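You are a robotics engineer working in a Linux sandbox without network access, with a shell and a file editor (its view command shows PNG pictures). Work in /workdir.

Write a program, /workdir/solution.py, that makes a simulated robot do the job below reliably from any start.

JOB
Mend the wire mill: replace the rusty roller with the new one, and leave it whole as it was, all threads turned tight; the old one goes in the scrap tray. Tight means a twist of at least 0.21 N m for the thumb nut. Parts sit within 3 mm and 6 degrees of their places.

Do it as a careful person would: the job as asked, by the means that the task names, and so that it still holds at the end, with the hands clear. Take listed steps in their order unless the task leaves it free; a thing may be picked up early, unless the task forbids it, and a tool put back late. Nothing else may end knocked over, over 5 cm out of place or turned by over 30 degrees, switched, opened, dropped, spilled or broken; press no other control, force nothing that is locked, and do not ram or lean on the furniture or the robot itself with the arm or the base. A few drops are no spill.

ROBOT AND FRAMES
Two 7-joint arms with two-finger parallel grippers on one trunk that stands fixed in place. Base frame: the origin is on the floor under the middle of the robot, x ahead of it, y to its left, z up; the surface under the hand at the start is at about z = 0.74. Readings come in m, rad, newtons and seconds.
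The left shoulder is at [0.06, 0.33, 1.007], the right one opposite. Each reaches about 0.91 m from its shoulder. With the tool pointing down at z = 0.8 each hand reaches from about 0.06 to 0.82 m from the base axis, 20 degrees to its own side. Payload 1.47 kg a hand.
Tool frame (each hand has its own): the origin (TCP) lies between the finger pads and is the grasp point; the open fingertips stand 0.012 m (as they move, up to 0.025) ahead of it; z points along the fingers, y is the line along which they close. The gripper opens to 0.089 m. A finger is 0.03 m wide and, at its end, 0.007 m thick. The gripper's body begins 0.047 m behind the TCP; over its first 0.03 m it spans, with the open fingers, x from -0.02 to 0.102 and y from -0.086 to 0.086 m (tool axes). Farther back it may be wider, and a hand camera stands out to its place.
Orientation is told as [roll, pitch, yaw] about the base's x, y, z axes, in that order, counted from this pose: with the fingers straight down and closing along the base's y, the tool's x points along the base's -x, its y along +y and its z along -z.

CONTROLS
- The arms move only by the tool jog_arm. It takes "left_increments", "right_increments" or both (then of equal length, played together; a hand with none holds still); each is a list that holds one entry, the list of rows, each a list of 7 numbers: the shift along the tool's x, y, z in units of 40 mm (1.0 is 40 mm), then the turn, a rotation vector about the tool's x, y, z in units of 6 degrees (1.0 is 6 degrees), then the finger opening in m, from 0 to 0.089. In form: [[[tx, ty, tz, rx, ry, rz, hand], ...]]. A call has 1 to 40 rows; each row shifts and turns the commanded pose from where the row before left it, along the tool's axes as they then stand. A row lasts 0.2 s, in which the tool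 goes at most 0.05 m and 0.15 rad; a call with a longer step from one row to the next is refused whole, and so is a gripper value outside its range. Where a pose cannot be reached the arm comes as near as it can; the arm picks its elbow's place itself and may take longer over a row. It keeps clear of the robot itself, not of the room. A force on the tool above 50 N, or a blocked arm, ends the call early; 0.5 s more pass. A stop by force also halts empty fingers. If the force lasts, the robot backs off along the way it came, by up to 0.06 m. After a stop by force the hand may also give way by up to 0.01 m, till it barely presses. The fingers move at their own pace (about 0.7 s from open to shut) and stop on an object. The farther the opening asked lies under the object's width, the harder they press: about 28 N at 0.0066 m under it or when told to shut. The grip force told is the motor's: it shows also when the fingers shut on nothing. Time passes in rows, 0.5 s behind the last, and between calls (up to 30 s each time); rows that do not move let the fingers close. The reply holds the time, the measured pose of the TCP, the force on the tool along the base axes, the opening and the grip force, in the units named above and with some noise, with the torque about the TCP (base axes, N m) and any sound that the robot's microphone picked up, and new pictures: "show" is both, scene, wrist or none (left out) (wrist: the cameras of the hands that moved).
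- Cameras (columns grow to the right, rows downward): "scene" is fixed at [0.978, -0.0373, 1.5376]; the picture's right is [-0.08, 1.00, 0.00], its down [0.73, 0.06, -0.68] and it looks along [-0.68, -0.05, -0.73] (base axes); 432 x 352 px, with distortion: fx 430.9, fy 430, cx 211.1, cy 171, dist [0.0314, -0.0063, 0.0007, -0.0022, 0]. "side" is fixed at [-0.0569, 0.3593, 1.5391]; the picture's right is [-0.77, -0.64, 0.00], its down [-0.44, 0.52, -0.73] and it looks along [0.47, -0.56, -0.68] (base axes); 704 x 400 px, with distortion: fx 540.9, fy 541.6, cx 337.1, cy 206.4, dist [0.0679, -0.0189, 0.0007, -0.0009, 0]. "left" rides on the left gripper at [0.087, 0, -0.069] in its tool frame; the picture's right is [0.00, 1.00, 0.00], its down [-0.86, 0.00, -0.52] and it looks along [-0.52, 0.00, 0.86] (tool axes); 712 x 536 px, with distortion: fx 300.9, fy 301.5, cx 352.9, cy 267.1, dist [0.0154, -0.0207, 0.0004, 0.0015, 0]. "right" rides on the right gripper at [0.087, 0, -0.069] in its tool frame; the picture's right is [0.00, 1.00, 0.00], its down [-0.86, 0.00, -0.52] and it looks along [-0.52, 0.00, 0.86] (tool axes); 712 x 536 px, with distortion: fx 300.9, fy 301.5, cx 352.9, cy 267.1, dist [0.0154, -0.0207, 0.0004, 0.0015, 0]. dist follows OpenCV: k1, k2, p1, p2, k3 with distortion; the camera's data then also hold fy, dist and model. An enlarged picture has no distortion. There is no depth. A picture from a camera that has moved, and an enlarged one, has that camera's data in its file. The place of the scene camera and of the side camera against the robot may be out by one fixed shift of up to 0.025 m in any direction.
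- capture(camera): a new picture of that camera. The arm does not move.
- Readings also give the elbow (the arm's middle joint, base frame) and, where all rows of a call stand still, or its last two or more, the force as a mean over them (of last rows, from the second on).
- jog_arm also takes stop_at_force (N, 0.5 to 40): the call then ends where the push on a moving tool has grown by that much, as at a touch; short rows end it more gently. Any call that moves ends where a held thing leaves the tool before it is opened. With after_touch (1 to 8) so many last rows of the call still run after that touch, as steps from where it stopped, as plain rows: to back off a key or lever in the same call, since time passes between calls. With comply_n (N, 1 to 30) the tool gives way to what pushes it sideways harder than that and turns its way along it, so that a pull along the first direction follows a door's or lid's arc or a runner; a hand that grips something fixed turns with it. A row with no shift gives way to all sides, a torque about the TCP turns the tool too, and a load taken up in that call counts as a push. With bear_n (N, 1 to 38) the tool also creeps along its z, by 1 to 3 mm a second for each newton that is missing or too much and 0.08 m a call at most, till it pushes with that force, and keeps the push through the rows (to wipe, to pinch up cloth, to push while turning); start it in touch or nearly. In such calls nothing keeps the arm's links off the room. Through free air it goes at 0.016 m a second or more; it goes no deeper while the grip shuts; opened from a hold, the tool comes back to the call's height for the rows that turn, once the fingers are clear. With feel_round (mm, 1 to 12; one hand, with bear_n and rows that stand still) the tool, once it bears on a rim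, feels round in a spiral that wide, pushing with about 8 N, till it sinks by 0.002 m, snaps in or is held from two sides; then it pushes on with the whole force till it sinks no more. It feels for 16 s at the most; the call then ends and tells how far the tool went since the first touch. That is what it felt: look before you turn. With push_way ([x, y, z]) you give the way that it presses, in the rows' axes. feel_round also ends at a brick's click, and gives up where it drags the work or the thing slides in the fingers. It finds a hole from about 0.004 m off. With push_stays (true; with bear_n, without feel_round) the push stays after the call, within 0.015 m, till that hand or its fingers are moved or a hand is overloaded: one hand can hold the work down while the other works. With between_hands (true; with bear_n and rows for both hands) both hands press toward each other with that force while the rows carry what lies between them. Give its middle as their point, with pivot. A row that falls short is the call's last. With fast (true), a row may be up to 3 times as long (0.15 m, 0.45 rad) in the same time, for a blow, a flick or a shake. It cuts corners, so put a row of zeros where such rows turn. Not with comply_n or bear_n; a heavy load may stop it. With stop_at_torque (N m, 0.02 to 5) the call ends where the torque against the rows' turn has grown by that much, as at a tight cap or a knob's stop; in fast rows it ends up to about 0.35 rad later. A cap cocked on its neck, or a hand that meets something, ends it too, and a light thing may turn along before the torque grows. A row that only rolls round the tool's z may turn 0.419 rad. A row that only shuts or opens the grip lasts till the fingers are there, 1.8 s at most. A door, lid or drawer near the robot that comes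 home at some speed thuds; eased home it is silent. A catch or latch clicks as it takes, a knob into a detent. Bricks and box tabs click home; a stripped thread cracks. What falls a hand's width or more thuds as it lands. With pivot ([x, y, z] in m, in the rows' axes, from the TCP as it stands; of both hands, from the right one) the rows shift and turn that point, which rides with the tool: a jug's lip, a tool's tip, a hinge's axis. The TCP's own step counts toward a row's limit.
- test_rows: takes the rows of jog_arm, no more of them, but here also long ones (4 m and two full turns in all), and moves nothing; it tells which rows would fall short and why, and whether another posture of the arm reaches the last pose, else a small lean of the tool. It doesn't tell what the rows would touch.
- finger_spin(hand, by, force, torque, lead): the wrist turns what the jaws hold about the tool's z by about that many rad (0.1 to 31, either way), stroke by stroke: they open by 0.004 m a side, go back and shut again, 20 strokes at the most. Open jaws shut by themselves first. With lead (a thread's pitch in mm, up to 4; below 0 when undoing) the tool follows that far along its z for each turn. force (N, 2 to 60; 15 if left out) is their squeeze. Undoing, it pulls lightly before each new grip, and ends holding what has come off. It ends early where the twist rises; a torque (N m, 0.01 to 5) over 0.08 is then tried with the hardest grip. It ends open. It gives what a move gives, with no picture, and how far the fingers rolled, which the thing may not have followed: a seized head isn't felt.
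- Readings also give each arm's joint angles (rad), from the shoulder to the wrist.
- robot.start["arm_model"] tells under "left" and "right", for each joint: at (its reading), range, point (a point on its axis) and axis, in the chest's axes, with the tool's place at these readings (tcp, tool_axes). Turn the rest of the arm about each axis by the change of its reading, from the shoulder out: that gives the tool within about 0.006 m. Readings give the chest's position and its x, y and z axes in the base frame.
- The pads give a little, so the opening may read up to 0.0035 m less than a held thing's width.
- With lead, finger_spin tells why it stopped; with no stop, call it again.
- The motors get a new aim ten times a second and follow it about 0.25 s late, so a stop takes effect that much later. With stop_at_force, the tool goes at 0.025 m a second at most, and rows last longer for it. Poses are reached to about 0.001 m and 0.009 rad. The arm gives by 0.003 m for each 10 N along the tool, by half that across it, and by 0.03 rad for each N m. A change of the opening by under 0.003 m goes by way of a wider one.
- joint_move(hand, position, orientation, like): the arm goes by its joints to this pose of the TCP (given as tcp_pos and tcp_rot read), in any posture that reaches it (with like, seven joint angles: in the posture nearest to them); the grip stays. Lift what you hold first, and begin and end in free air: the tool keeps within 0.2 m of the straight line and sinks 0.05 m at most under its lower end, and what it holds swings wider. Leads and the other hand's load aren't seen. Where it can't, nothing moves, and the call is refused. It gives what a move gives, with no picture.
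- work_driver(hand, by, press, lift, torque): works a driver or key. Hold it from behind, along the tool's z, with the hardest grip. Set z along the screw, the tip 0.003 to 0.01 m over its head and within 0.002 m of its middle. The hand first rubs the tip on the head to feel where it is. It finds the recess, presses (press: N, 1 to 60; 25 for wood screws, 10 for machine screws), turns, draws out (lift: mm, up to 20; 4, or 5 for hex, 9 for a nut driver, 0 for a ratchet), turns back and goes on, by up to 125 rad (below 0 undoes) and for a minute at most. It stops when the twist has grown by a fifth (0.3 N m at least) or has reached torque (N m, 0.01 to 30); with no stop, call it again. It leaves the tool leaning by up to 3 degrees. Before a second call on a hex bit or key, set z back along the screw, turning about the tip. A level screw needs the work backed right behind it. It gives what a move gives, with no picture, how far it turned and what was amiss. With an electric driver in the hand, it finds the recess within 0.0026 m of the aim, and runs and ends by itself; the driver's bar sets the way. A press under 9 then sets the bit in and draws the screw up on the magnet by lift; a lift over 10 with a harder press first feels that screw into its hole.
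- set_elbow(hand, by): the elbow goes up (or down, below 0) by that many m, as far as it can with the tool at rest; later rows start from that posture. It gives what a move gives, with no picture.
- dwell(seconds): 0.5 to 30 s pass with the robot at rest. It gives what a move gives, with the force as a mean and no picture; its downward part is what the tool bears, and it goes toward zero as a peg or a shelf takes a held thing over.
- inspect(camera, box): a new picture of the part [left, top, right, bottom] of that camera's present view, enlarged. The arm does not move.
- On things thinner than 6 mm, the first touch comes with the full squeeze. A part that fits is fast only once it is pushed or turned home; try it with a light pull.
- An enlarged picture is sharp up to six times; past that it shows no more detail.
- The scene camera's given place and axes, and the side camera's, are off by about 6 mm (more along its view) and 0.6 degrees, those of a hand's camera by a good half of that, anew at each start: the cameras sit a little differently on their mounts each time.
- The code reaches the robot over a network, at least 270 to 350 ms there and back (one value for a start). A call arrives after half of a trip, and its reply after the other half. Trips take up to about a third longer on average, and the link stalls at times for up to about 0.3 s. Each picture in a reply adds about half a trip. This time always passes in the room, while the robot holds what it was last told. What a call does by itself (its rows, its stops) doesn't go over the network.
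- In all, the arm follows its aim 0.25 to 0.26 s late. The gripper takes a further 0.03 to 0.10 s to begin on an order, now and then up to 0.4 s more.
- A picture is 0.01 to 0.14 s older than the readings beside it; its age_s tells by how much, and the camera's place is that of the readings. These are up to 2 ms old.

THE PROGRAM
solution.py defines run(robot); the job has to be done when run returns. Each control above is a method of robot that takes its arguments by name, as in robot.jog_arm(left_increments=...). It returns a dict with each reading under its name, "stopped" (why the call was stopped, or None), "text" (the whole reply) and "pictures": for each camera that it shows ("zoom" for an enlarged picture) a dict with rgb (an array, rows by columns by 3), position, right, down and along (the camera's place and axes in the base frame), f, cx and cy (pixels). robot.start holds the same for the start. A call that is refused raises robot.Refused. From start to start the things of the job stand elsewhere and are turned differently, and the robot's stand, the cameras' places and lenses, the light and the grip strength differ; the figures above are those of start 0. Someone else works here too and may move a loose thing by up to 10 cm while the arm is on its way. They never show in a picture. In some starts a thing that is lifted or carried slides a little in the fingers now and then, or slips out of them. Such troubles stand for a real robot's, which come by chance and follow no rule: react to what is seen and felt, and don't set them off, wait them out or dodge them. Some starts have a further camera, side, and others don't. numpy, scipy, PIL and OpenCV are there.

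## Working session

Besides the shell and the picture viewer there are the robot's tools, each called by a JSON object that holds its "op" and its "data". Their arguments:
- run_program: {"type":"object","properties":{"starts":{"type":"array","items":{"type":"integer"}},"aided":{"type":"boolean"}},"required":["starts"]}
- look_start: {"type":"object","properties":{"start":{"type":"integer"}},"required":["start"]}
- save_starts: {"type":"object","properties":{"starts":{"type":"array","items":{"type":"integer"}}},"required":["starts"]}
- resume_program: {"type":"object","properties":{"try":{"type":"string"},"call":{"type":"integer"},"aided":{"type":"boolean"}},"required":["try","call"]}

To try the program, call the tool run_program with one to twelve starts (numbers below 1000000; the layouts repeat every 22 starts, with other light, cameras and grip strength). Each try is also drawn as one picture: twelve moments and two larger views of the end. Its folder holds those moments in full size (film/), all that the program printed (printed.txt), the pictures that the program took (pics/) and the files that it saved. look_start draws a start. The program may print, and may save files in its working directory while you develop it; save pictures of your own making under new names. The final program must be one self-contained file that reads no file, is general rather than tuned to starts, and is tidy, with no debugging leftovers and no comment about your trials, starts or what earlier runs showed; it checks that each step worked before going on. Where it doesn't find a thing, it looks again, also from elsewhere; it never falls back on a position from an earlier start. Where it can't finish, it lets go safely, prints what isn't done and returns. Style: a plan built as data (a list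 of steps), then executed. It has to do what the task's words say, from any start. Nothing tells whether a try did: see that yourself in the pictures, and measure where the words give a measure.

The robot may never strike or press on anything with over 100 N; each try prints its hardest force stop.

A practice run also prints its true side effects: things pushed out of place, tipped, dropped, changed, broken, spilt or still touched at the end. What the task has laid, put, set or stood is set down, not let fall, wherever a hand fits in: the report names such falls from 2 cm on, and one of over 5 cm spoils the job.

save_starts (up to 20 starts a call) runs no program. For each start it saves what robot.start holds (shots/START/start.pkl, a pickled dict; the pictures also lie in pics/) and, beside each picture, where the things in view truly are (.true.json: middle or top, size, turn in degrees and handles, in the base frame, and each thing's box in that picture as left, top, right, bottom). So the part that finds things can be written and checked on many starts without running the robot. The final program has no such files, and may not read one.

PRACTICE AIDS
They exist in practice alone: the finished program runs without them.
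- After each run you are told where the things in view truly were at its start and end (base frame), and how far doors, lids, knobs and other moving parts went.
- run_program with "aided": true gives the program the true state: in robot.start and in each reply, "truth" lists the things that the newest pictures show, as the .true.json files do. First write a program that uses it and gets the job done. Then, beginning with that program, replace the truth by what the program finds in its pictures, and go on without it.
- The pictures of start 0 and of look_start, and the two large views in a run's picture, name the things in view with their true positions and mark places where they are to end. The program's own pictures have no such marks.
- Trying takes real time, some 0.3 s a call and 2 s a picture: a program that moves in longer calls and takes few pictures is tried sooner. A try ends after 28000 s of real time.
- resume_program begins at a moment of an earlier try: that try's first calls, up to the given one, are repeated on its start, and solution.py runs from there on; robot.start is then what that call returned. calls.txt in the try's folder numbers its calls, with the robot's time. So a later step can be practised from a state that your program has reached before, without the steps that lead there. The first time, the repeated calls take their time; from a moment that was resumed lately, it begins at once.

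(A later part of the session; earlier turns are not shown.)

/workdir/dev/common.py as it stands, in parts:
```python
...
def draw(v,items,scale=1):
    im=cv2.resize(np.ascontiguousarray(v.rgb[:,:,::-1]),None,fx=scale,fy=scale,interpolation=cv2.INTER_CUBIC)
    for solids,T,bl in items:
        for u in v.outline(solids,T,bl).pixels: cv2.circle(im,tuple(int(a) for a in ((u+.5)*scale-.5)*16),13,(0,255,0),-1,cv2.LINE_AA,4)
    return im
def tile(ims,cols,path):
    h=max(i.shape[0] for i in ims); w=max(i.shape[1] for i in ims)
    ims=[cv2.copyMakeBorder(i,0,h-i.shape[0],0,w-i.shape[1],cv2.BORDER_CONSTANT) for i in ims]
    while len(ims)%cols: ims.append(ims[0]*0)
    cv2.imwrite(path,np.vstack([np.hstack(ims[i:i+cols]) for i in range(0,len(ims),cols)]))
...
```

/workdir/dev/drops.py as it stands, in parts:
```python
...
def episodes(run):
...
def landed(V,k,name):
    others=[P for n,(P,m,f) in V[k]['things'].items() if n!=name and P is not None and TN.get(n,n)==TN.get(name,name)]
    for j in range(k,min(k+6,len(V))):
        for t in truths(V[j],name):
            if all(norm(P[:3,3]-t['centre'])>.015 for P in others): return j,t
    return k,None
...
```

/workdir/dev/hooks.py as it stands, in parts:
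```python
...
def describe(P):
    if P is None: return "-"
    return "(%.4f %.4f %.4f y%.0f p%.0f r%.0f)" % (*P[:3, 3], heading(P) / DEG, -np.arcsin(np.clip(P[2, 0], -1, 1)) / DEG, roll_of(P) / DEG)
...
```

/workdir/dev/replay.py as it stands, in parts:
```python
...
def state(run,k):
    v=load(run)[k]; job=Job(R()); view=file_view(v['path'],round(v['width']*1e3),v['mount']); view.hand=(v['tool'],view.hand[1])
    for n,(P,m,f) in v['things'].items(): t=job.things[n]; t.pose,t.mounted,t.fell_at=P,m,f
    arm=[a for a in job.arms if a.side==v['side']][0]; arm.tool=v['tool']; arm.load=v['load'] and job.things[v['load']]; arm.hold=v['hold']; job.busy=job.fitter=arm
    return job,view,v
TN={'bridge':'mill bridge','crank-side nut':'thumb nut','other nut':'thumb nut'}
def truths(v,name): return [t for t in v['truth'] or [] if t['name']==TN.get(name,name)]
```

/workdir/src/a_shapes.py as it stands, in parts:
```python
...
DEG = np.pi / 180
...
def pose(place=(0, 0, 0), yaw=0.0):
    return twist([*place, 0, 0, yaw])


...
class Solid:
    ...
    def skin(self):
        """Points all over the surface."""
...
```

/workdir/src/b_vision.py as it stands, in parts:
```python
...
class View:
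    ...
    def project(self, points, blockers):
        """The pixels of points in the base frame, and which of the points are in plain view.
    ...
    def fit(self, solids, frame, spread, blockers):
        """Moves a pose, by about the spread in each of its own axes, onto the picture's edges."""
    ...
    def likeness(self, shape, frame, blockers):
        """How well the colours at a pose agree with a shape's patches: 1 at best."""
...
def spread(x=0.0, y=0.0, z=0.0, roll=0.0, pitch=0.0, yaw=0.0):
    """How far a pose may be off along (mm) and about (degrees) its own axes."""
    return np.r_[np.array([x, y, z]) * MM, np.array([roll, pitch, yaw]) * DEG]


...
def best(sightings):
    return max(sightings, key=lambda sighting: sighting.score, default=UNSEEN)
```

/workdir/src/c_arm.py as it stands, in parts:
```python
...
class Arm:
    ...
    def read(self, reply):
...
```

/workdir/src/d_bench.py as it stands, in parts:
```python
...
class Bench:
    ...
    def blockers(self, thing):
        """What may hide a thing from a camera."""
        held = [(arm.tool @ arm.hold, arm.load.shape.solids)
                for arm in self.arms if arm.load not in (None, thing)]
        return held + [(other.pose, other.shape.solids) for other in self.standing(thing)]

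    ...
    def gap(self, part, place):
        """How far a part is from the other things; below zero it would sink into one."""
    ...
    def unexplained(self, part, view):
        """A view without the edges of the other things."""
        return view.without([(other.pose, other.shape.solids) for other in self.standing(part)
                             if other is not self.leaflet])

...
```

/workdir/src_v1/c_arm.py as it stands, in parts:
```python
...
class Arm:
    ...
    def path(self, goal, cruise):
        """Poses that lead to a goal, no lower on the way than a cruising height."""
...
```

View /workdir/v/a.png

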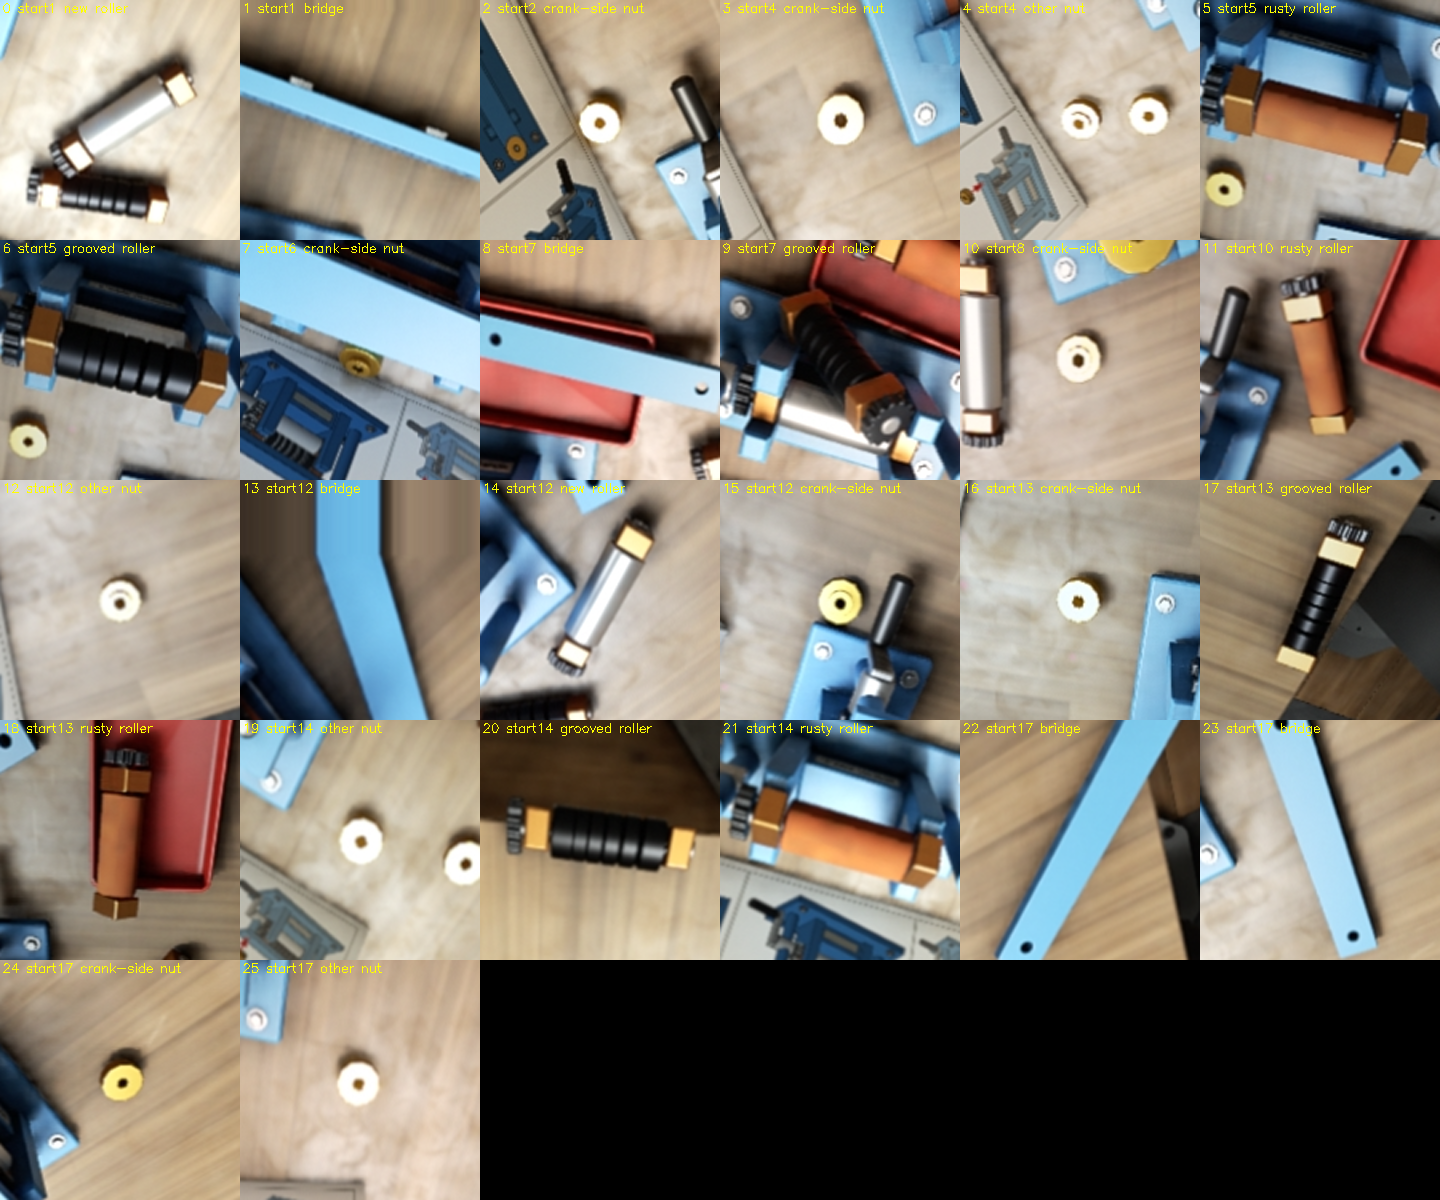

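```bash
cd /workdir && for s in 12 13 8 4; do echo == $s; grep -v " sight \|jog\|settle\|stroke\|travel" runs/022_start$s/log.txt | awk '/DROPPED/{n=22} n>0{print; n--}' | cut -c1-190 | head -$([ $s = 12 ] && echo 24 || ([ $s = 13 ] && echo 0 || echo 40)); done; grep -v " sight \|jog\|settle\|stroke\|travel\|view" runs/022_start13/log.txt | awk '/DROPPED grooved/{n=70} n>0{print; n--}' | cut -c1-190
```

```text
== 12
 262.6 #104 DROPPED other nut [0.5596, 0.2376, 0.8097]
 267.8 #105 TROUBLE unscrew the other nut the other nut slipped out of the left hand
 267.8 #105 ===== unscrew the other nut
 271.0 #107 search other nut 0.00 -
 279.4 #109       truth thumb nut (0.578, 0.262, 0.748) -173.0 180
 279.4 #109 view left 6
 279.4 #109   fallen other nut still 0.87 free 0.97 [0.87 0.66 0.6  0.6  0.6  0.59 0.56 0.51 0.48 0.29] (0.5775 0.2614 0.7510 y20 p-0 r-0) (0.5777 0.2614 0.7486 y20 p-0 r-4)
 279.4 #109   fallen other nut still 0.49 free 0.53 [0.49 0.43 0.38 0.37 0.35 0.34 0.33 0.32 0.32 0.23] (0.2348 0.3659 0.7551 y13 p0 r90) (0.2346 0.3655 0.7546 y12 p0 r82)
 279.4 #109   fallen other nut still 0.25 free 0.33 [0.25 0.21 0.2  0.19 0.19 0.16 0.15 0.1  0.08 0.03] (0.5032 0.5091 0.7511 y20 p0 r-0) (0.5050 0.5039 0.7542 y-137 p-2 r92)
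 279.4 #109 search other nut 0.88 (0.5775 0.2613 0.7510 y20 p-0 r-0)
 279.4 #109 way other nut left True 9 cost 0.34 [  0.   -0.   16.5   0.   -0.  180. ] 0.048 -
 293.6 #112 view left 7
 293.6 #112   fallen other nut still 0.96 free 1.02 [0.96 0.9  0.78 0.67 0.63 0.58 0.57 0.55 0.53 0.49] (0.5778 0.2626 0.7459 y20 p0 r180) (0.5770 0.2627 0.7455 y20 p3 r-178)
 293.6 #112 way other nut left True 1 cost 5.57 [  -6.758   11.705  -22.361  -64.287 -111.348  -33.466] 0.048 (0.5778 0.2626 0.7558 y172 p30 r93)
 301.2 #114 view left 8
 301.2 #114   fallen other nut still 0.96 free 0.98 [0.96 0.82 0.64 0.61 0.59 0.59 0.57 0.56 0.55 0.38] (0.5780 0.2623 0.7458 y-160 p0 r-180) (0.5779 0.2613 0.7449 y-160 p-1 r-176)
 323.2 #126 lowered True (0.5782 0.2622 0.7562 y172 p30 r94) 0.5
 326.2 #129       truth thumb nut (0.577, 0.259, 0.755) 170.0 90
 326.2 #129       truth thumb nut (0.539, -0.128, 0.748) 7.0 0
 326.2 #129 view left 9
 326.2 #129   fallen other nut still 0.97 free 0.98 [0.97 0.81 0.63 0.59 0.57 0.53 0.52 0.51 0.48 0.45] (0.5770 0.2619 0.7552 y170 p-0 r90) (0.5771 0.2623 0.7552 y169 p30 r88)
 326.2 #129 way other nut left True 1 cost 4.63 [ -6.528  11.307  13.516 -18.304 -31.703 -58.053] 0.048 (0.5770 0.2619 0.7514 y140 p1 r3)
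 412.6 #174 DROPPED bridge [0.4837, 0.0769, 0.9264]
 416.0 #175 TROUBLE lift off the bridge the bridge slipped out of the left hand
== 13
== 8
 141.4 #48 DROPPED crank-side nut [0.5734, 0.2538, 0.8799]
 147.9 #49 TROUBLE unscrew the crank-side nut the crank-side nut slipped out of the left hand
 147.9 #49 ===== unscrew the crank-side nut
 151.0 #51 search crank-side nut 0.00 -
 161.0 #54       truth thumb nut (0.566, 0.216, 0.748) -40.0 180
 161.0 #54 view left 4
 161.0 #54   fallen crank-side nut still 0.97 free 1.05 [0.97 0.67 0.66 0.63 0.61 0.59 0.54 0.53 0.52 0.45] (0.5665 0.2149 0.7510 y-0 p-0 r0) (0.5666 0.2147 0.7483 y1 p0 r-2)
 161.0 #54   fallen crank-side nut still 0.38 free 0.40 [0.38 0.37 0.34 0.33 0.33 0.31 0.31 0.31 0.28 0.22] (0.2475 0.2560 0.7552 y98 p-0 r90) (0.2474 0.2566 0.7546 y82 p1 r88)
 161.0 #54   fallen crank-side nut still 0.33 free 0.33 [0.33 0.32 0.31 0.28 0.24 0.24 0.2  0.1  0.02 0.02] (0.7393 0.5311 0.7511 y5 p-0 r0) (0.7393 0.5311 0.7511 y5 p-0 r0)
 161.0 #54 search crank-side nut 0.97 (0.5665 0.2150 0.7510 y1 p-0 r0)
 161.0 #54 way crank-side nut left False 12 cost 2.12 [  0.      5.643  18.628 -15.694 -15.694 -89.002] 0.048 -
 181.9 #57       truth thumb nut (0.52, 0.159, 0.885) -90.0 0
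 181.9 #57 view left 5
 181.9 #57   fallen crank-side nut still 0.99 free 1.00 [0.99 0.73 0.52 0.47 0.3  0.22 0.17 0.17 0.14 0.04] (0.5663 0.2151 0.7458 y1 p0 r180) (0.5661 0.2144 0.7452 y1 p1 r179)
 181.9 #57 TROUBLE unscrew the crank-side nut no hand can get at the crank-side nut
 181.9 #57 ===== unscrew the crank-side nut
 181.9 #57 TROUBLE unscrew the crank-side nut no hand can get at the crank-side nut
 181.9 #57 ===== unscrew the crank-side nut
 181.9 #57 TROUBLE unscrew the crank-side nut no hand can get at the crank-side nut
 181.9 #57 ===== unscrew the crank-side nut
 181.9 #57 TROUBLE unscrew the crank-side nut no hand can get at the crank-side nut
 181.9 #57 ===== unscrew the crank-side nut
== 4
 144.3 #50 DROPPED crank-side nut [0.629, 0.1831, 0.8824]
 149.8 #51 TROUBLE unscrew the crank-side nut the crank-side nut slipped out of the left hand
 149.8 #51 ===== unscrew the crank-side nut
 152.8 #53 search crank-side nut 0.00 -
 164.2 #57       truth thumb nut (0.609, 0.142, 0.748) 20.0 0
 164.2 #57 view left 4
 164.2 #57   fallen crank-side nut still 1.10 free 1.16 [1.1  0.63 0.6  0.59 0.59 0.55 0.55 0.49 0.47 0.39] (0.6082 0.1421 0.7510 y-0 p-0 r0) (0.6084 0.1423 0.7490 y-0 p-1 r3)
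 164.2 #57   fallen crank-side nut still 1.10 free 1.16 [1.1  0.62 0.62 0.57 0.56 0.52 0.51 0.48 0.47 0.39] (0.6081 0.1420 0.7510 y0 p-0 r0) (0.6084 0.1423 0.7490 y-0 p-1 r3)
 164.2 #57   fallen crank-side nut still 0.29 free 0.40 [0.29 0.26 0.24 0.22 0.22 0.21 0.21 0.2  0.18 0.07] (0.4033 0.1397 0.7553 y2 p-0 r90) (0.4029 0.1403 0.7556 y0 p0 r94)
 164.2 #57 search crank-side nut 1.10 (0.6081 0.1420 0.7510 y0 p-0 r0)
 164.2 #57 way crank-side nut left True 1 cost 2.05 [   0.       0.      24.019   -0.      -0.    -180.   ] 0.041 -
 178.0 #59       truth thumb nut (0.52, 0.159, 0.885) -90.0 0
 178.0 #59 view left 5
 178.0 #59   fallen crank-side nut still 1.10 free 1.12 [1.1  0.67 0.6  0.59 0.55 0.53 0.5  0.5  0.48 0.47] (0.6083 0.1418 0.7510 y0 p0 r0) (0.6085 0.1419 0.7516 y-0 p1 r1)
 178.0 #59 way crank-side nut left True 1 cost 2.04 [  -0.       0.      23.956    0.      -0.    -180.   ] 0.041 -
 181.5 #61 view left 6
 181.5 #61   fallen crank-side nut still 1.09 free 1.10 [1.09 0.66 0.6  0.59 0.58 0.54 0.52 0.5  0.5  0.43] (0.6083 0.1417 0.7510 y0 p0 r0) (0.6086 0.1418 0.7517 y0 p1 r2)
 181.5 #61 way crank-side nut left True 1 cost 2.04 [  -0.       0.      23.971    0.      -0.    -180.   ] 0.041 -
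 181.5 #62 view left 7
 181.5 #62   fallen crank-side nut still 1.10 free 1.12 [1.1  0.66 0.59 0.57 0.56 0.53 0.51 0.51 0.49 0.43] (0.6083 0.1417 0.7510 y0 p0 r0) (0.6085 0.1417 0.7516 y-0 p1 r1)
 195.8 #68 spot crank-side nut [-0.155  0.085  0.011  0.     0.     1.572]
 198.8 #70       truth thumb nut (0.605, 0.235, 0.787) 21.0 0
 297.1 #111 DROPPED other nut [0.5432, 0.1924, 0.9294]
 300.4 #112 TROUBLE unscrew the other nut the other nut slipped out of the left hand
 300.4 #112 ===== unscrew the other nut
 303.9 #114 search other nut 0.00 -
 312.4 #116       truth thumb nut (0.656, 0.216, 0.748) -39.0 180
 312.4 #116       truth wire mill leaflet (0.784, 0.078, 0.873) -93.0 0
 312.4 #116 view left 10
 312.4 #116   fallen other nut still 0.86 free 0.88 [0.86 0.85 0.71 0.59 0.59 0.58 0.58 0.57 0.56 0.52] (0.6534 0.2153 0.7510 y25 p0 r-0) (0.6556 0.2165 0.7440 y25 p3 r180)
 312.4 #116   fallen other nut still 0.00 free 0.00 [0. 0. 0. 0. 0. 0. 0. 0. 0. 0.] (0.6060 0.1782 0.7510 y15 p-0 r-0) (0.6060 0.1782 0.7510 y15 p-0 r-0)
 312.4 #116   fallen other nut still 0.23 free 0.24 [0.23 0.17 0.15 0.14 0.14 0.12 0.11 0.1  0.08 0.03] (0.4570 0.1304 0.7692 y-176 p0 r90) (0.4571 0.1303 0.7692 y-178 p-0 r89)
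 312.4 #116 search other nut 0.86 (0.6534 0.2153 0.7510 y25 p0 r-0)
 312.4 #116 way other nut left True 2 cost 2.49 [  -0.    -0.    16.5    0.    -0.  -150. ] 0.037 -
 329.7 #119 view left 11
 329.7 #119   fallen other nut still 1.02 free 1.05 [1.02 0.86 0.72 0.7  0.62 0.59 0.57 0.55 0.55 0.55] (0.6555 0.2163 0.7458 y25 p0 r180) (0.6550 0.2153 0.7448 y25 p3 r177)
 329.7 #119 TROUBLE unscrew the other nut no hand can get at the other nut
 329.7 #119 ===== unscrew the other nut
 329.7 #119 TROUBLE unscrew the other nut no hand can get at the other nut
 329.7 #119 ===== unscrew the other nut
 351.3 #146 DROPPED grooved roller [0.5105, -0.0456, 0.8347]
 356.1 #147 TROUBLE take out the grooved roller the grooved roller slipped out of the right hand
 356.1 #147 ===== take out the grooved roller
 359.2 #149 search grooved roller 0.00 -
 365.8 #151       truth grooved roller (0.385, -0.041, 0.755) -81.0 70
 365.8 #151   fallen grooved roller still 0.71 free 0.75 [0.71 0.62 0.61 0.49 0.42 0.32] (0.3844 -0.0365 0.7546 y-81 p0 r74) (0.3833 -0.0358 0.7523 y-81 p0 r71)
 365.8 #151   fallen grooved roller still 0.46 free 0.46 [0.46 0.44 0.42 0.4  0.39 0.33] (0.3859 -0.0527 0.7547 y98 p0 r74) (0.3859 -0.0527 0.7547 y98 p0 r74)
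 365.8 #151 search grooved roller 0.71 (0.3844 -0.0365 0.7546 y-81 p0 r74)
 381.7 #153   fallen grooved roller still 0.65 free 0.67 [0.65 0.61 0.6  0.37 0.35 0.28] (0.3843 -0.0360 0.7545 y-81 p0 r80) (0.3846 -0.0365 0.7519 y-82 p0 r76)
 381.7 #153   fallen grooved roller still 0.35 free 0.36 [0.35 0.33 0.32 0.28 0.24 0.24] (0.3863 -0.0528 0.7551 y98 p-0 r76) (0.3862 -0.0540 0.7531 y98 p2 r73)
 381.7 #153   fallen grooved roller still 0.32 free 0.40 [0.32 0.23 0.13 0.08 0.   0.  ] (0.3370 -0.0473 0.7548 y3 p-0 r79) (0.3321 -0.0460 0.7566 y13 p2 r-93)
 381.7 #153 search grooved roller 0.65 (0.3843 -0.0360 0.7545 y-81 p0 r80)
 381.7 #153 way grooved roller right False 208 cost 0.53 [ -0.013  15.883   4.471 -74.277  -0.037   0.028] 0.048 -
 398.4 #156   fallen grooved roller still 0.76 free 0.76 [0.76 0.64 0.58 0.53 0.53 0.48] (0.3841 -0.0370 0.7546 y-81 p-0 r72) (0.3843 -0.0377 0.7527 y-82 p-1 r72)
 407.6 #160 spot grooved roller [ 0.01  -0.14   0.015  0.58  -1.647 -1.963]
 439.0 #162       truth grooved roller (0.479, -0.027, 0.794) 129.0 79
 439.0 #162 hold grooved roller 0.73 [  0.712  -0.159  16.672 -74.167   0.052   0.237]
 445.7 #165 lowered True (0.4791 -0.0307 0.7549 y129 p-0 r80) -0.1
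 448.7 #168       truth grooved roller (0.477, -0.027, 0.755) 129.0 79
 448.7 #168   fallen grooved roller still 0.74 free 0.75 [0.74 0.65 0.63 0.61 0.59 0.5 ] (0.4795 -0.0309 0.7547 y129 p-0 r80) (0.4789 -0.0302 0.7527 y129 p-1 r80)
 448.7 #168 way grooved roller right False 193 cost 0.64 [  0.004  16.235   2.947 -79.712   0.013  -0.01 ] 0.048 -
 458.6 #172   fallen grooved roller still 0.74 free 0.74 [0.74 0.72 0.63 0.63 0.61 0.57] (0.4797 -0.0312 0.7552 y129 p0 r-92) (0.4797 -0.0312 0.7552 y129 p0 r-92)
 458.6 #172 way grooved roller right False 252 cost 0.64 [ -0.006 -16.486  -0.688  92.388  -0.017  -0.018] 0.048 -
 458.6 #173   fallen grooved roller still 0.75 free 0.76 [0.75 0.72 0.63 0.63 0.63 0.56] (0.4795 -0.0311 0.7550 y129 p0 r-92) (0.4794 -0.0308 0.7544 y129 p0 r81)
 471.7 #176 spot grooved roller [ 0.01  -0.14   0.015 -1.347  0.437 -0.52 ]
 480.3 #178       truth grooved roller (0.478, -0.034, 0.795) -126.0 91
 480.3 #178 hold grooved roller 0.77 [-1.056 -0.024 17.249 98.775 -0.278  0.778]
 486.4 #181 lowered True (0.4799 -0.0302 0.7549 y-126 p-0 r-80) -0.0
 490.4 #185       truth grooved roller (0.475, -0.031, 0.755) -126.0 110
 490.4 #185   fallen grooved roller still 0.81 free 0.84 [0.81 0.73 0.66 0.63 0.57 0.55] (0.4779 -0.0275 0.7546 y-126 p-0 r-71) (0.4779 -0.0280 0.7539 y-126 p-1 r-70)
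 490.4 #185 way grooved roller right False 195 cost 0.45 [  0.02  -15.606   5.358  71.049   0.06    0.043] 0.048 -
 498.6 #188   fallen grooved roller still 0.72 free 0.75 [0.72 0.62 0.57 0.51 0.5  0.46] (0.4780 -0.0277 0.7545 y-126 p-0 r-73) (0.4777 -0.0276 0.7538 y-126 p-1 r-66)
 510.7 #194 spot grooved roller [ 0.01  -0.14   0.015 -1.348  0.433 -0.516]
 513.2 #196       truth grooved roller (0.477, -0.034, 0.795) -126.0 101
 513.2 #196 hold grooved roller 0.71 [-0.787  0.257 16.178 72.667 -0.144  0.317]
 519.7 #199 lowered True (0.4799 -0.0294 0.7546 y-126 p-0 r-80) -0.4
 522.7 #202       truth grooved roller (0.478, -0.032, 0.755) -126.0 101
 522.7 #202   fallen grooved roller still 0.78 free 0.81 [0.78 0.69 0.64 0.6  0.56 0.5 ] (0.4807 -0.0287 0.7545 y-126 p-0 r-80) (0.4801 -0.0292 0.7526 y-125 p-2 r-80)
 522.7 #202 way grooved roller right False 191 cost 0.45 [  0.061 -16.238   2.93   79.772   0.177   0.148] 0.048 -
 531.0 #205   fallen grooved roller still 0.75 free 0.78 [0.75 0.72 0.61 0.59 0.58 0.48] (0.4809 -0.0288 0.7545 y-126 p0 r-81) (0.4806 -0.0293 0.7529 y-126 p-1 r-80)
 541.3 #209 spot grooved roller [ 0.01  -0.14   0.015 -1.347  0.435 -0.519]
 543.7 #211       truth grooved roller (0.478, -0.035, 0.795) -126.0 102
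 543.7 #211 hold grooved roller 0.78 [-0.434  0.149 16.16  79.33  -0.22   0.239]
 550.0 #214 lowered True (0.4805 -0.0317 0.7547 y-126 p-0 r-80) -0.3
 553.0 #217       truth grooved roller (0.479, -0.034, 0.755) -126.0 101
 553.0 #217   fallen grooved roller still 0.75 free 0.78 [0.75 0.69 0.62 0.62 0.61 0.52] (0.4815 -0.0313 0.7543 y-126 p-0 r-81) (0.4810 -0.0320 0.7526 y-126 p-2 r-81)
 553.0 #217 way grooved roller left True 6 cost 3.67 [   0.021  -18.124    8.461   -0.064   91.823 -154.76 ] 0.048 (0.4815 -0.0313 0.7578 y-126 p-0 r-16)
 571.9 #221   fallen grooved roller still 0.86 free 0.89 [0.86 0.82 0.65 0.64 0.63 0.48] (0.4814 -0.0308 0.7545 y-125 p0 r-74) (0.4815 -0.0306 0.7541 y-126 p0 r100)
 571.9 #221 way grooved roller left False 184 cost 0.63 [  -0.011  -15.889    4.449   -0.047 -108.762  143.397] 0.048 -
 579.8 #223   fallen grooved roller still 0.82 free 0.83 [0.82 0.78 0.62 0.55 0.53 0.47] (0.4817 -0.0313 0.7550 y-125 p0 r-79) (0.4819 -0.0310 0.7543 y-125 p1 r-79)
 591.0 #228 spot grooved roller [ 0.01  -0.14   0.015 -1.349  0.428 -0.51 ]
 593.8 #230       truth grooved roller (0.477, -0.033, 0.794) -125.0 100
 593.8 #230 hold grooved roller 0.77 [ -0.892  -0.833  16.323  -0.109 110.452 141.821]
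 600.5 #233 lowered True (0.4800 -0.0301 0.7550 y-125 p-0 r-80) -0.0
 603.6 #236       truth grooved roller (0.476, -0.034, 0.755) -125.0 101
 603.6 #236   fallen grooved roller still 0.83 free 0.83 [0.83 0.72 0.61 0.46 0.4  0.37] (0.4792 -0.0310 0.7549 y-125 p0 r-80) (0.4792 -0.0310 0.7549 y-125 p0 r-80)
 603.6 #236 way grooved roller left False 193 cost 0.62 [  -0.015  -16.244    2.895   -0.064 -115.555  137.966] 0.048 -
 612.2 #239   fallen grooved roller still 0.79 free 0.83 [0.79 0.78 0.61 0.57 0.53 0.47] (0.4792 -0.0313 0.7549 y-125 p0 r94) (0.4794 -0.0310 0.7546 y-125 p1 r-80)
 612.2 #239 way grooved roller left False 193 cost 0.62 [  -0.018   16.468   -1.031    0.067 -131.161 -123.209] 0.048 -
 612.2 #240   fallen grooved roller still 0.79 free 0.83 [0.79 0.79 0.61 0.56 0.56 0.48] (0.4792 -0.0312 0.7551 y-125 p0 r94) (0.4793 -0.0310 0.7549 y-125 p0 r-80)
 625.7 #242 spot grooved roller [ 0.025 -0.14   0.015  0.528  1.689  2.013]
 653.9 #244       truth grooved roller (0.483, -0.041, 0.795) 55.0 87
 653.9 #244 hold grooved roller 0.78 [  -1.437   -0.663   16.107   -0.141 -137.292  116.014]
 660.4 #247 lowered True (0.4807 -0.0454 0.7550 y55 p0 r80) 0.0
 664.5 #251       truth grooved roller (0.484, -0.041, 0.755) 55.0 79
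 664.5 #251   fallen grooved roller still 0.87 free 0.87 [0.87 0.8  0.68 0.63 0.61 0.55] (0.4825 -0.0454 0.7552 y55 p0 r77) (0.4825 -0.0457 0.7546 y55 p1 r77)
 664.5 #251 way grooved roller left False 244 cost 0.62 [ -0.033  16.098   3.618 -77.334  -0.095   0.076] 0.048 -
 677.0 #254   fallen grooved roller still 0.77 free 0.78 [0.77 0.72 0.67 0.62 0.55 0.47] (0.4822 -0.0451 0.7549 y56 p0 r81) (0.4829 -0.0442 0.7527 y55 p-2 r-102)
 689.0 #260 spot grooved roller [ 0.025 -0.14   0.015  0.523  1.693  2.018]
 691.8 #262       truth grooved roller (0.482, -0.041, 0.795) 55.0 78
```

```bash
cd /workdir && cat > dev/cases.py <<'E'
"""the fallen parts of the saved runs, with every view that shows them before they were touched"""
exec(open('/workdir/dev/drops.py').read().split("if __name__")[0])
def true_poses(t,shape):
    """the poses that agree with a truth record (its tilt has no direction)"""
    out=[]
    for az in ([0] if t['tilt'] in (0,) else range(0,360,15) if t['tilt']!=180 else [0]):
        Rm=Rotation.from_rotvec(np.array([np.cos(az*DEG),np.sin(az*DEG),0])*t['tilt']*DEG).as_matrix(); T=np.eye(4); T[:3,:3]=Rm
        T=pose(yaw=t['yaw']*DEG-np.arctan2(T[1,0],T[0,0]))@T; T[:3,3]=t['centre']
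        mid=(shape.skin.max(0)+shape.skin.min(0))/2; out.append(T@pose(-mid))
    return out
def all_cases(batches):
    out=[]
    for b in batches:
      for run in sorted((os.path.basename(p) for p in glob.glob(f'/workdir/runs/{b}_*')),key=lambda s:int(s.split('start')[1])):
        L,V,E=episodes(run)
        for name,i,k in E:
            if k is None: continue
            j,t=landed(V,k,name)
            if not t: continue
            ks=[]
            for q in range(k,len(V)):
                if V[q]['load'] or V[q]['things'][name][2] is None or any(norm(np.array(u['centre'])-t['centre'])>.004 for u in truths(V[q],name) if TN.get(name)!='thumb nut') or len(ks)>=6: break
                ks.append(q)
            out.append((run,name,t,ks))
    return out
E
cat > /tmp/t.py <<'E'
exec(open('/workdir/dev/cases.py').read())
C=all_cases(['022']); ims=[]
for c in (1,5,6,21,9,11,18,20):
    run,name,t,ks=C[c]
    for k in ks[:3]:
        job,view,v=state(run,k); p=job.things[name]; u=job.unexplained(p,view); bl=job.blockers(p)
        F=[(view.fit(p.shape.solids,T,spread(4,4,4,8,5,4),bl)) for T in true_poses(t,p.shape)[::1 if c==9 else 6]]
        f=best(F)
        if f.pose is None: print(c,k,'unseen'); continue
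        e=u.fit(p.shape.solids,f.pose,spread(1,1,1,1,1,1),bl).score; col=view.likeness(p.shape,f.pose,bl)
        print(c,k,name,t['centre'],t['tilt'],describe(f.pose),'edges %.2f unexpl %.2f colours %.2f gap %.1f'%(f.score,e,col,job.gap(p,f.pose)*1e3))
        px=view.project(f.pose[None,:3,3],[])[0][0]; im=draw(view,[(p.shape.solids,f.pose,bl)],2.5); im=cv2.getRectSubPix(im,(330,270),tuple(map(float,px*2.5))); cv2.putText(im,f'{c} {k}',(2,14),0,.5,(0,255,255),1); ims.append(im)
tile(ims,5,'/workdir/v/a.png')
E
python3 /tmp/t.py
```

```text
1 30 bridge [0.501, 0.072, 0.756] 90 (0.5022 0.0743 0.7568 y-48 p-0 r-90) edges 0.68 unexpl 0.69 colours -0.10 gap 54.8
1 31 bridge [0.501, 0.072, 0.756] 90 (0.5020 0.0743 0.7569 y-48 p0 r-92) edges 0.75 unexpl 0.75 colours 0.50 gap 54.7
1 32 bridge [0.501, 0.072, 0.756] 90 (0.5020 0.0743 0.7572 y-48 p-0 r-89) edges 0.74 unexpl 0.74 colours -0.36 gap 54.6
5 15 rusty roller [0.624, 0.111, 0.863] 59 (0.6220 0.1148 0.8620 y-46 p-1 r60) edges 0.63 unexpl 0.44 colours 0.48 gap -0.3
5 16 rusty roller [0.624, 0.111, 0.863] 59 (0.6219 0.1138 0.8609 y-45 p-1 r59) edges 0.60 unexpl 0.44 colours 0.58 gap -0.5
5 17 rusty roller [0.624, 0.111, 0.863] 59 (0.6218 0.1164 0.8617 y-45 p1 r59) edges 0.66 unexpl 0.47 colours 0.36 gap -1.1
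6 100 grooved roller [0.631, 0.102, 0.861] 53 (0.6290 0.1056 0.8601 y-45 p-1 r54) edges 0.60 unexpl 0.37 colours 0.67 gap 0.3
6 101 grooved roller [0.631, 0.102, 0.861] 53 (0.6290 0.1048 0.8597 y-45 p0 r54) edges 0.59 unexpl 0.37 colours 0.78 gap 1.0
6 102 grooved roller [0.631, 0.102, 0.861] 53 (0.6288 0.1061 0.8615 y-44 p-0 r54) edges 0.56 unexpl 0.45 colours 0.64 gap 0.6
21 23 rusty roller [0.665, 0.137, 0.861] 47 (0.6620 0.1405 0.8594 y-46 p-2 r44) edges 0.66 unexpl 0.40 colours 0.86 gap -1.3
21 24 rusty roller [0.665, 0.137, 0.861] 47 (0.6613 0.1394 0.8592 y-45 p-0 r49) edges 0.61 unexpl 0.42 colours 0.58 gap -0.4
21 25 rusty roller [0.665, 0.137, 0.861] 47 (0.6630 0.1425 0.8620 y-44 p1 r49) edges 0.61 unexpl 0.43 colours 0.91 gap -0.3
9 29 grooved roller [0.648, 0.112, 0.812] 115 (0.6487 0.1106 0.8081 y111 p-51 r-131) edges 0.54 unexpl 0.40 colours 0.38 gap -1.1
9 30 grooved roller [0.648, 0.112, 0.812] 115 (0.6492 0.1127 0.8080 y-39 p-54 r-144) edges 0.60 unexpl 0.37 colours 0.14 gap -1.1
9 31 grooved roller [0.648, 0.112, 0.812] 115 (0.6489 0.1103 0.8087 y111 p-51 r-132) edges 0.60 unexpl 0.46 colours 0.52 gap -1.3
11 15 rusty roller [0.4, -0.097, 0.755] 70 (0.3978 -0.0927 0.7540 y-56 p0 r70) edges 0.59 unexpl 0.53 colours 0.45 gap -5.9
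11 16 rusty roller [0.4, -0.097, 0.755] 70 (0.3975 -0.0936 0.7545 y-56 p1 r70) edges 0.63 unexpl 0.62 colours 0.47 gap -5.6
11 17 rusty roller [0.4, -0.097, 0.755] 70 (0.3973 -0.0933 0.7558 y-56 p-0 r70) edges 0.59 unexpl 0.53 colours 0.48 gap -5.8
18 46 rusty roller [0.51, -0.203, 0.771] 39 (0.5102 -0.1996 0.7716 y-93 p6 r37) edges 0.64 unexpl 0.62 colours 0.91 gap -1.4
18 47 rusty roller [0.51, -0.203, 0.771] 39 (0.5108 -0.1997 0.7704 y-93 p10 r38) edges 0.58 unexpl 0.55 colours 0.79 gap -1.3
18 48 rusty roller [0.51, -0.203, 0.771] 39 (0.5105 -0.2005 0.7692 y-93 p9 r39) edges 0.59 unexpl 0.57 colours 0.65 gap -1.9
20 17 grooved roller [0.471, -0.035, 0.755] 0 (0.4672 -0.0318 0.7539 y-48 p0 r0) edges 0.44 unexpl 0.44 colours 0.54 gap 114.6
20 18 grooved roller [0.471, -0.035, 0.755] 0 (0.4669 -0.0312 0.7558 y-48 p0 r-1) edges 0.53 unexpl 0.53 colours 0.56 gap 115.4
20 19 grooved roller [0.471, -0.035, 0.755] 0 (0.4663 -0.0316 0.7535 y-49 p1 r-0) edges 0.56 unexpl 0.57 colours 0.62 gap 115.8
```

View /workdir/v/a.png

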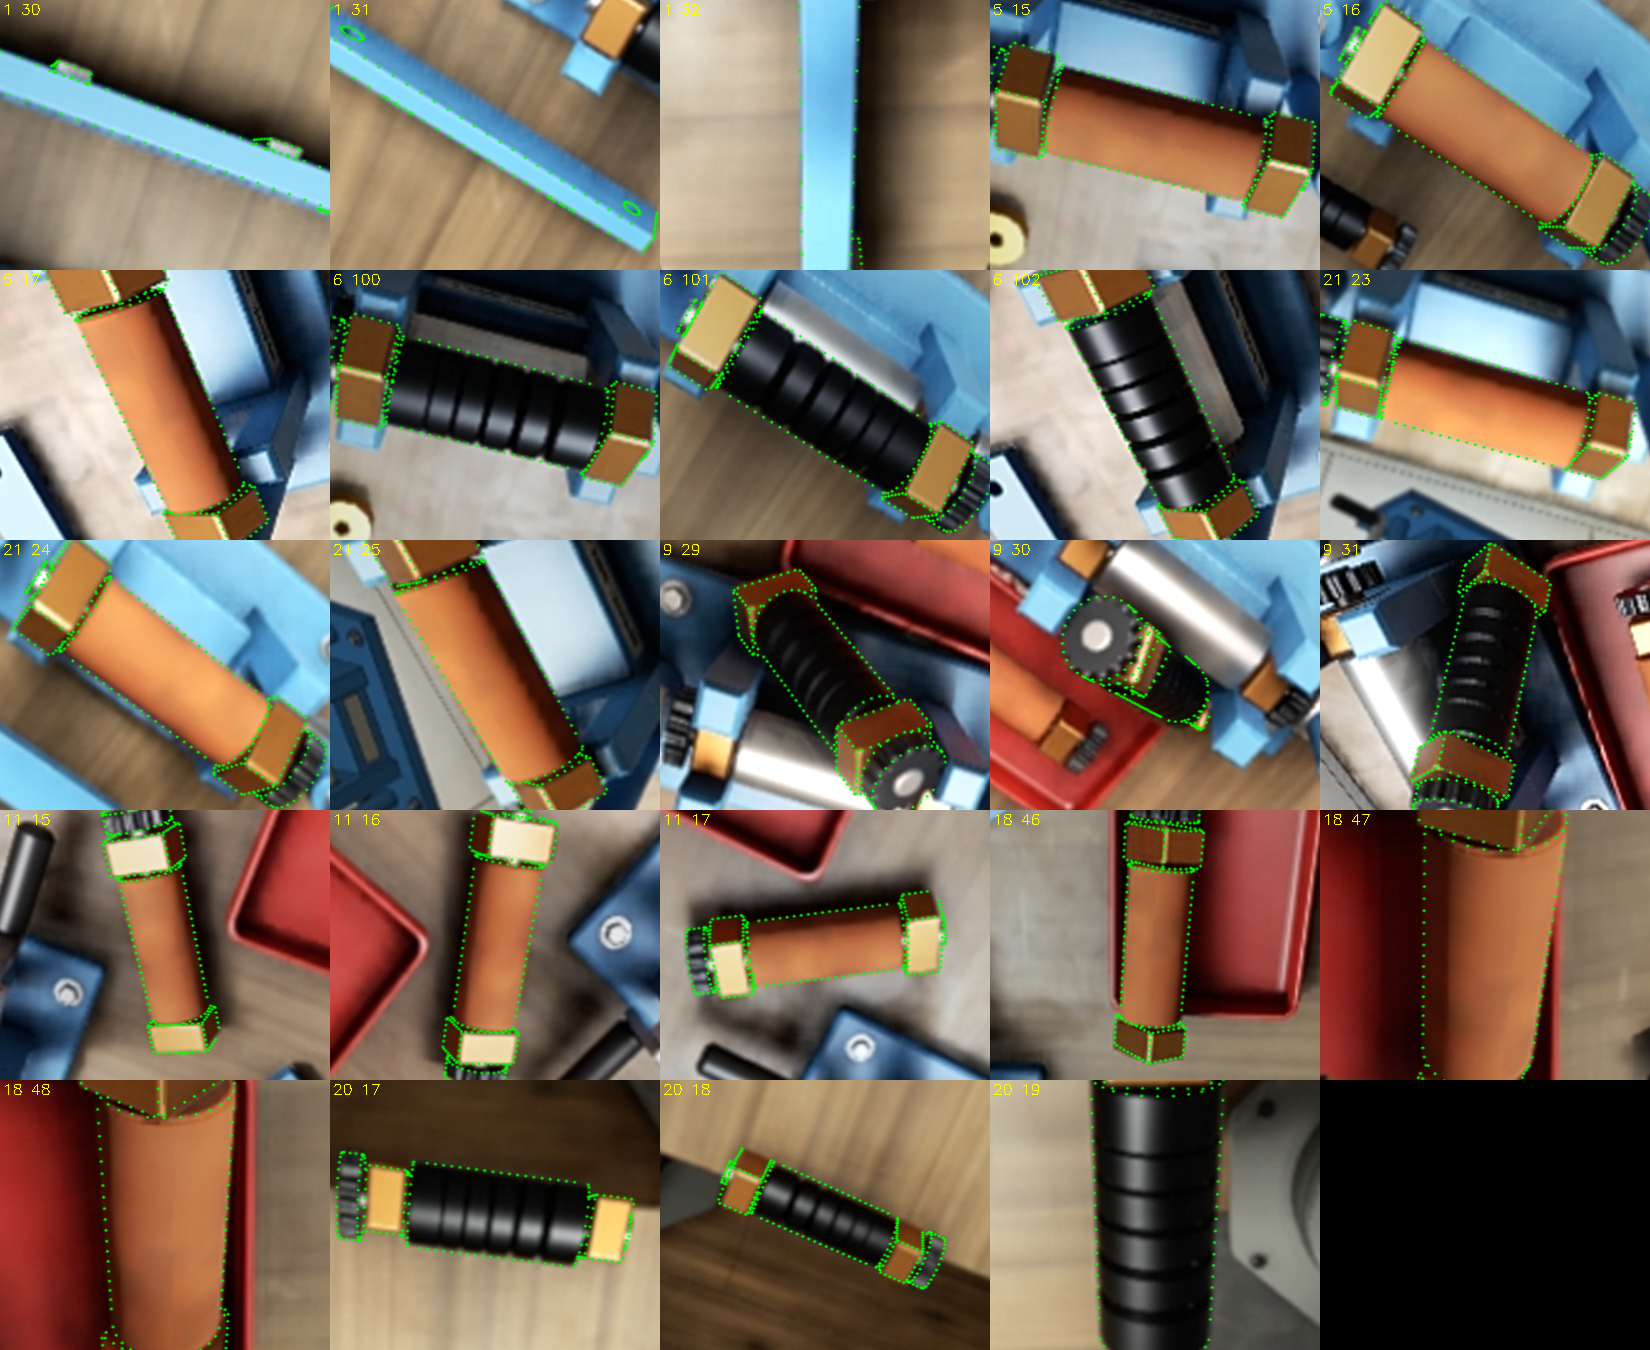

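```bash
cd /workdir && ls -la . src dev exp | head -100 && wc -l src/*.py && cat build.py
```

```text
.:
total 152
drwxr-xr-x 11 agent agent  4096 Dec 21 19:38 .
drwxr-xr-x 22 root  root   4096 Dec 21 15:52 ..
-rw-r--r--  1 agent agent   399 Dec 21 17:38 build.py
drwxr-xr-x  2 agent agent  4096 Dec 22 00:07 dev
-rw-r--r--  1 agent agent   793 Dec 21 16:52 e1.py
drwxr-xr-x  2 agent agent  4096 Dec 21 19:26 exp
-rw-r--r--  1 agent agent  4103 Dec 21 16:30 lib0.py
-rw-r--r--  1 agent agent   540 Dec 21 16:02 mont.py
drwxr-xr-x  2 agent agent  4096 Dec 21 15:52 pics
drwxr-xr-x 53 agent agent  4096 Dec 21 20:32 runs
drwxr-xr-x 44 agent agent  4096 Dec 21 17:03 shots
-rw-r--r--  1 agent agent 89200 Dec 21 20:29 solution.py
drwxr-xr-x  2 agent agent  4096 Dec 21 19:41 src
drwxr-xr-x  2 agent agent  4096 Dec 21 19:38 src_v1
drwxr-xr-x  3 agent agent  4096 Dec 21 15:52 start0
drwxr-xr-x  2 agent agent  4096 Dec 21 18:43 v

dev:
total 96
drwxr-xr-x  2 agent agent 4096 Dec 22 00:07 .
drwxr-xr-x 11 agent agent 4096 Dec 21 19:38 ..
-rw-r--r--  1 agent agent 1352 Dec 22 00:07 cases.py
-rw-r--r--  1 agent agent  753 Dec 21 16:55 col.py
-rw-r--r--  1 agent agent 1796 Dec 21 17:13 common.py
-rw-r--r--  1 agent agent 1140 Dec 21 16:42 dims.json
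-rw-r--r--  1 agent agent 1356 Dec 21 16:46 dims_out.json
-rw-r--r--  1 agent agent 1895 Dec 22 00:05 drops.py
-rw-r--r--  1 agent agent  349 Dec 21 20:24 ed.py
-rw-r--r--  1 agent agent 6588 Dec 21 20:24 fake.py
-rw-r--r--  1 agent agent 4148 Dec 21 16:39 geo0.py
-rw-r--r--  1 agent agent 3359 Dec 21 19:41 hooks.py
-rw-r--r--  1 agent agent  933 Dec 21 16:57 leaf.py
-rw-r--r--  1 agent agent 4315 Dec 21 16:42 meas.py
-rw-r--r--  1 agent agent 1114 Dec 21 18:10 plan.py
-rw-r--r--  1 agent agent 1551 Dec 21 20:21 replay.py
-rw-r--r--  1 agent agent  672 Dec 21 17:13 t1.py
-rw-r--r--  1 agent agent 1381 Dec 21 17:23 t2.py
-rw-r--r--  1 agent agent  976 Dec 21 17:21 t3.py
-rw-r--r--  1 agent agent  486 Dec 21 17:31 t4.py
-rw-r--r--  1 agent agent  999 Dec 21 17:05 tr.py

exp:
total 24
drwxr-xr-x  2 agent agent 4096 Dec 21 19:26 .
drwxr-xr-x 11 agent agent 4096 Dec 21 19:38 ..
-rw-r--r--  1 agent agent  948 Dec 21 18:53 base.py
-rw-r--r--  1 agent agent 1990 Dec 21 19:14 e1.py
-rw-r--r--  1 agent agent 1494 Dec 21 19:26 e2.py
-rw-r--r--  1 agent agent  229 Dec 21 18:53 mk.py

src:
total 100
drwxr-xr-x  2 agent agent  4096 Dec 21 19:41 .
drwxr-xr-x 11 agent agent  4096 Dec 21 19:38 ..
-rw-r--r--  1 agent agent 16008 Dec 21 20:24 a_shapes.py
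-rw-r--r--  1 agent agent 13867 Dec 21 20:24 b_vision.py
-rw-r--r--  1 agent agent 10278 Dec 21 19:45 c_arm.py
-rw-r--r--  1 agent agent 17593 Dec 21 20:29 d_bench.py
-rw-r--r--  1 agent agent 28061 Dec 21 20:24 e_job.py
  376 src/a_shapes.py
  267 src/b_vision.py
  213 src/c_arm.py
  322 src/d_bench.py
  571 src/e_job.py
 1749 total
import sys,glob
s=''.join(open(f).read() for f in sorted(glob.glob('/workdir/src/[a-z]_*.py')))
if 'final' in sys.argv: s=''.join(l for l in s.splitlines(True) if not l.rstrip().endswith('#DEV'))
else: s+=open('/workdir/dev/hooks.py').read()+''.join(open(f).read() for f in sys.argv[1:])
open('/workdir/solution.py','w').write(s); compile(s,'solution.py','exec'); print(len(s.splitlines()),'lines')
```

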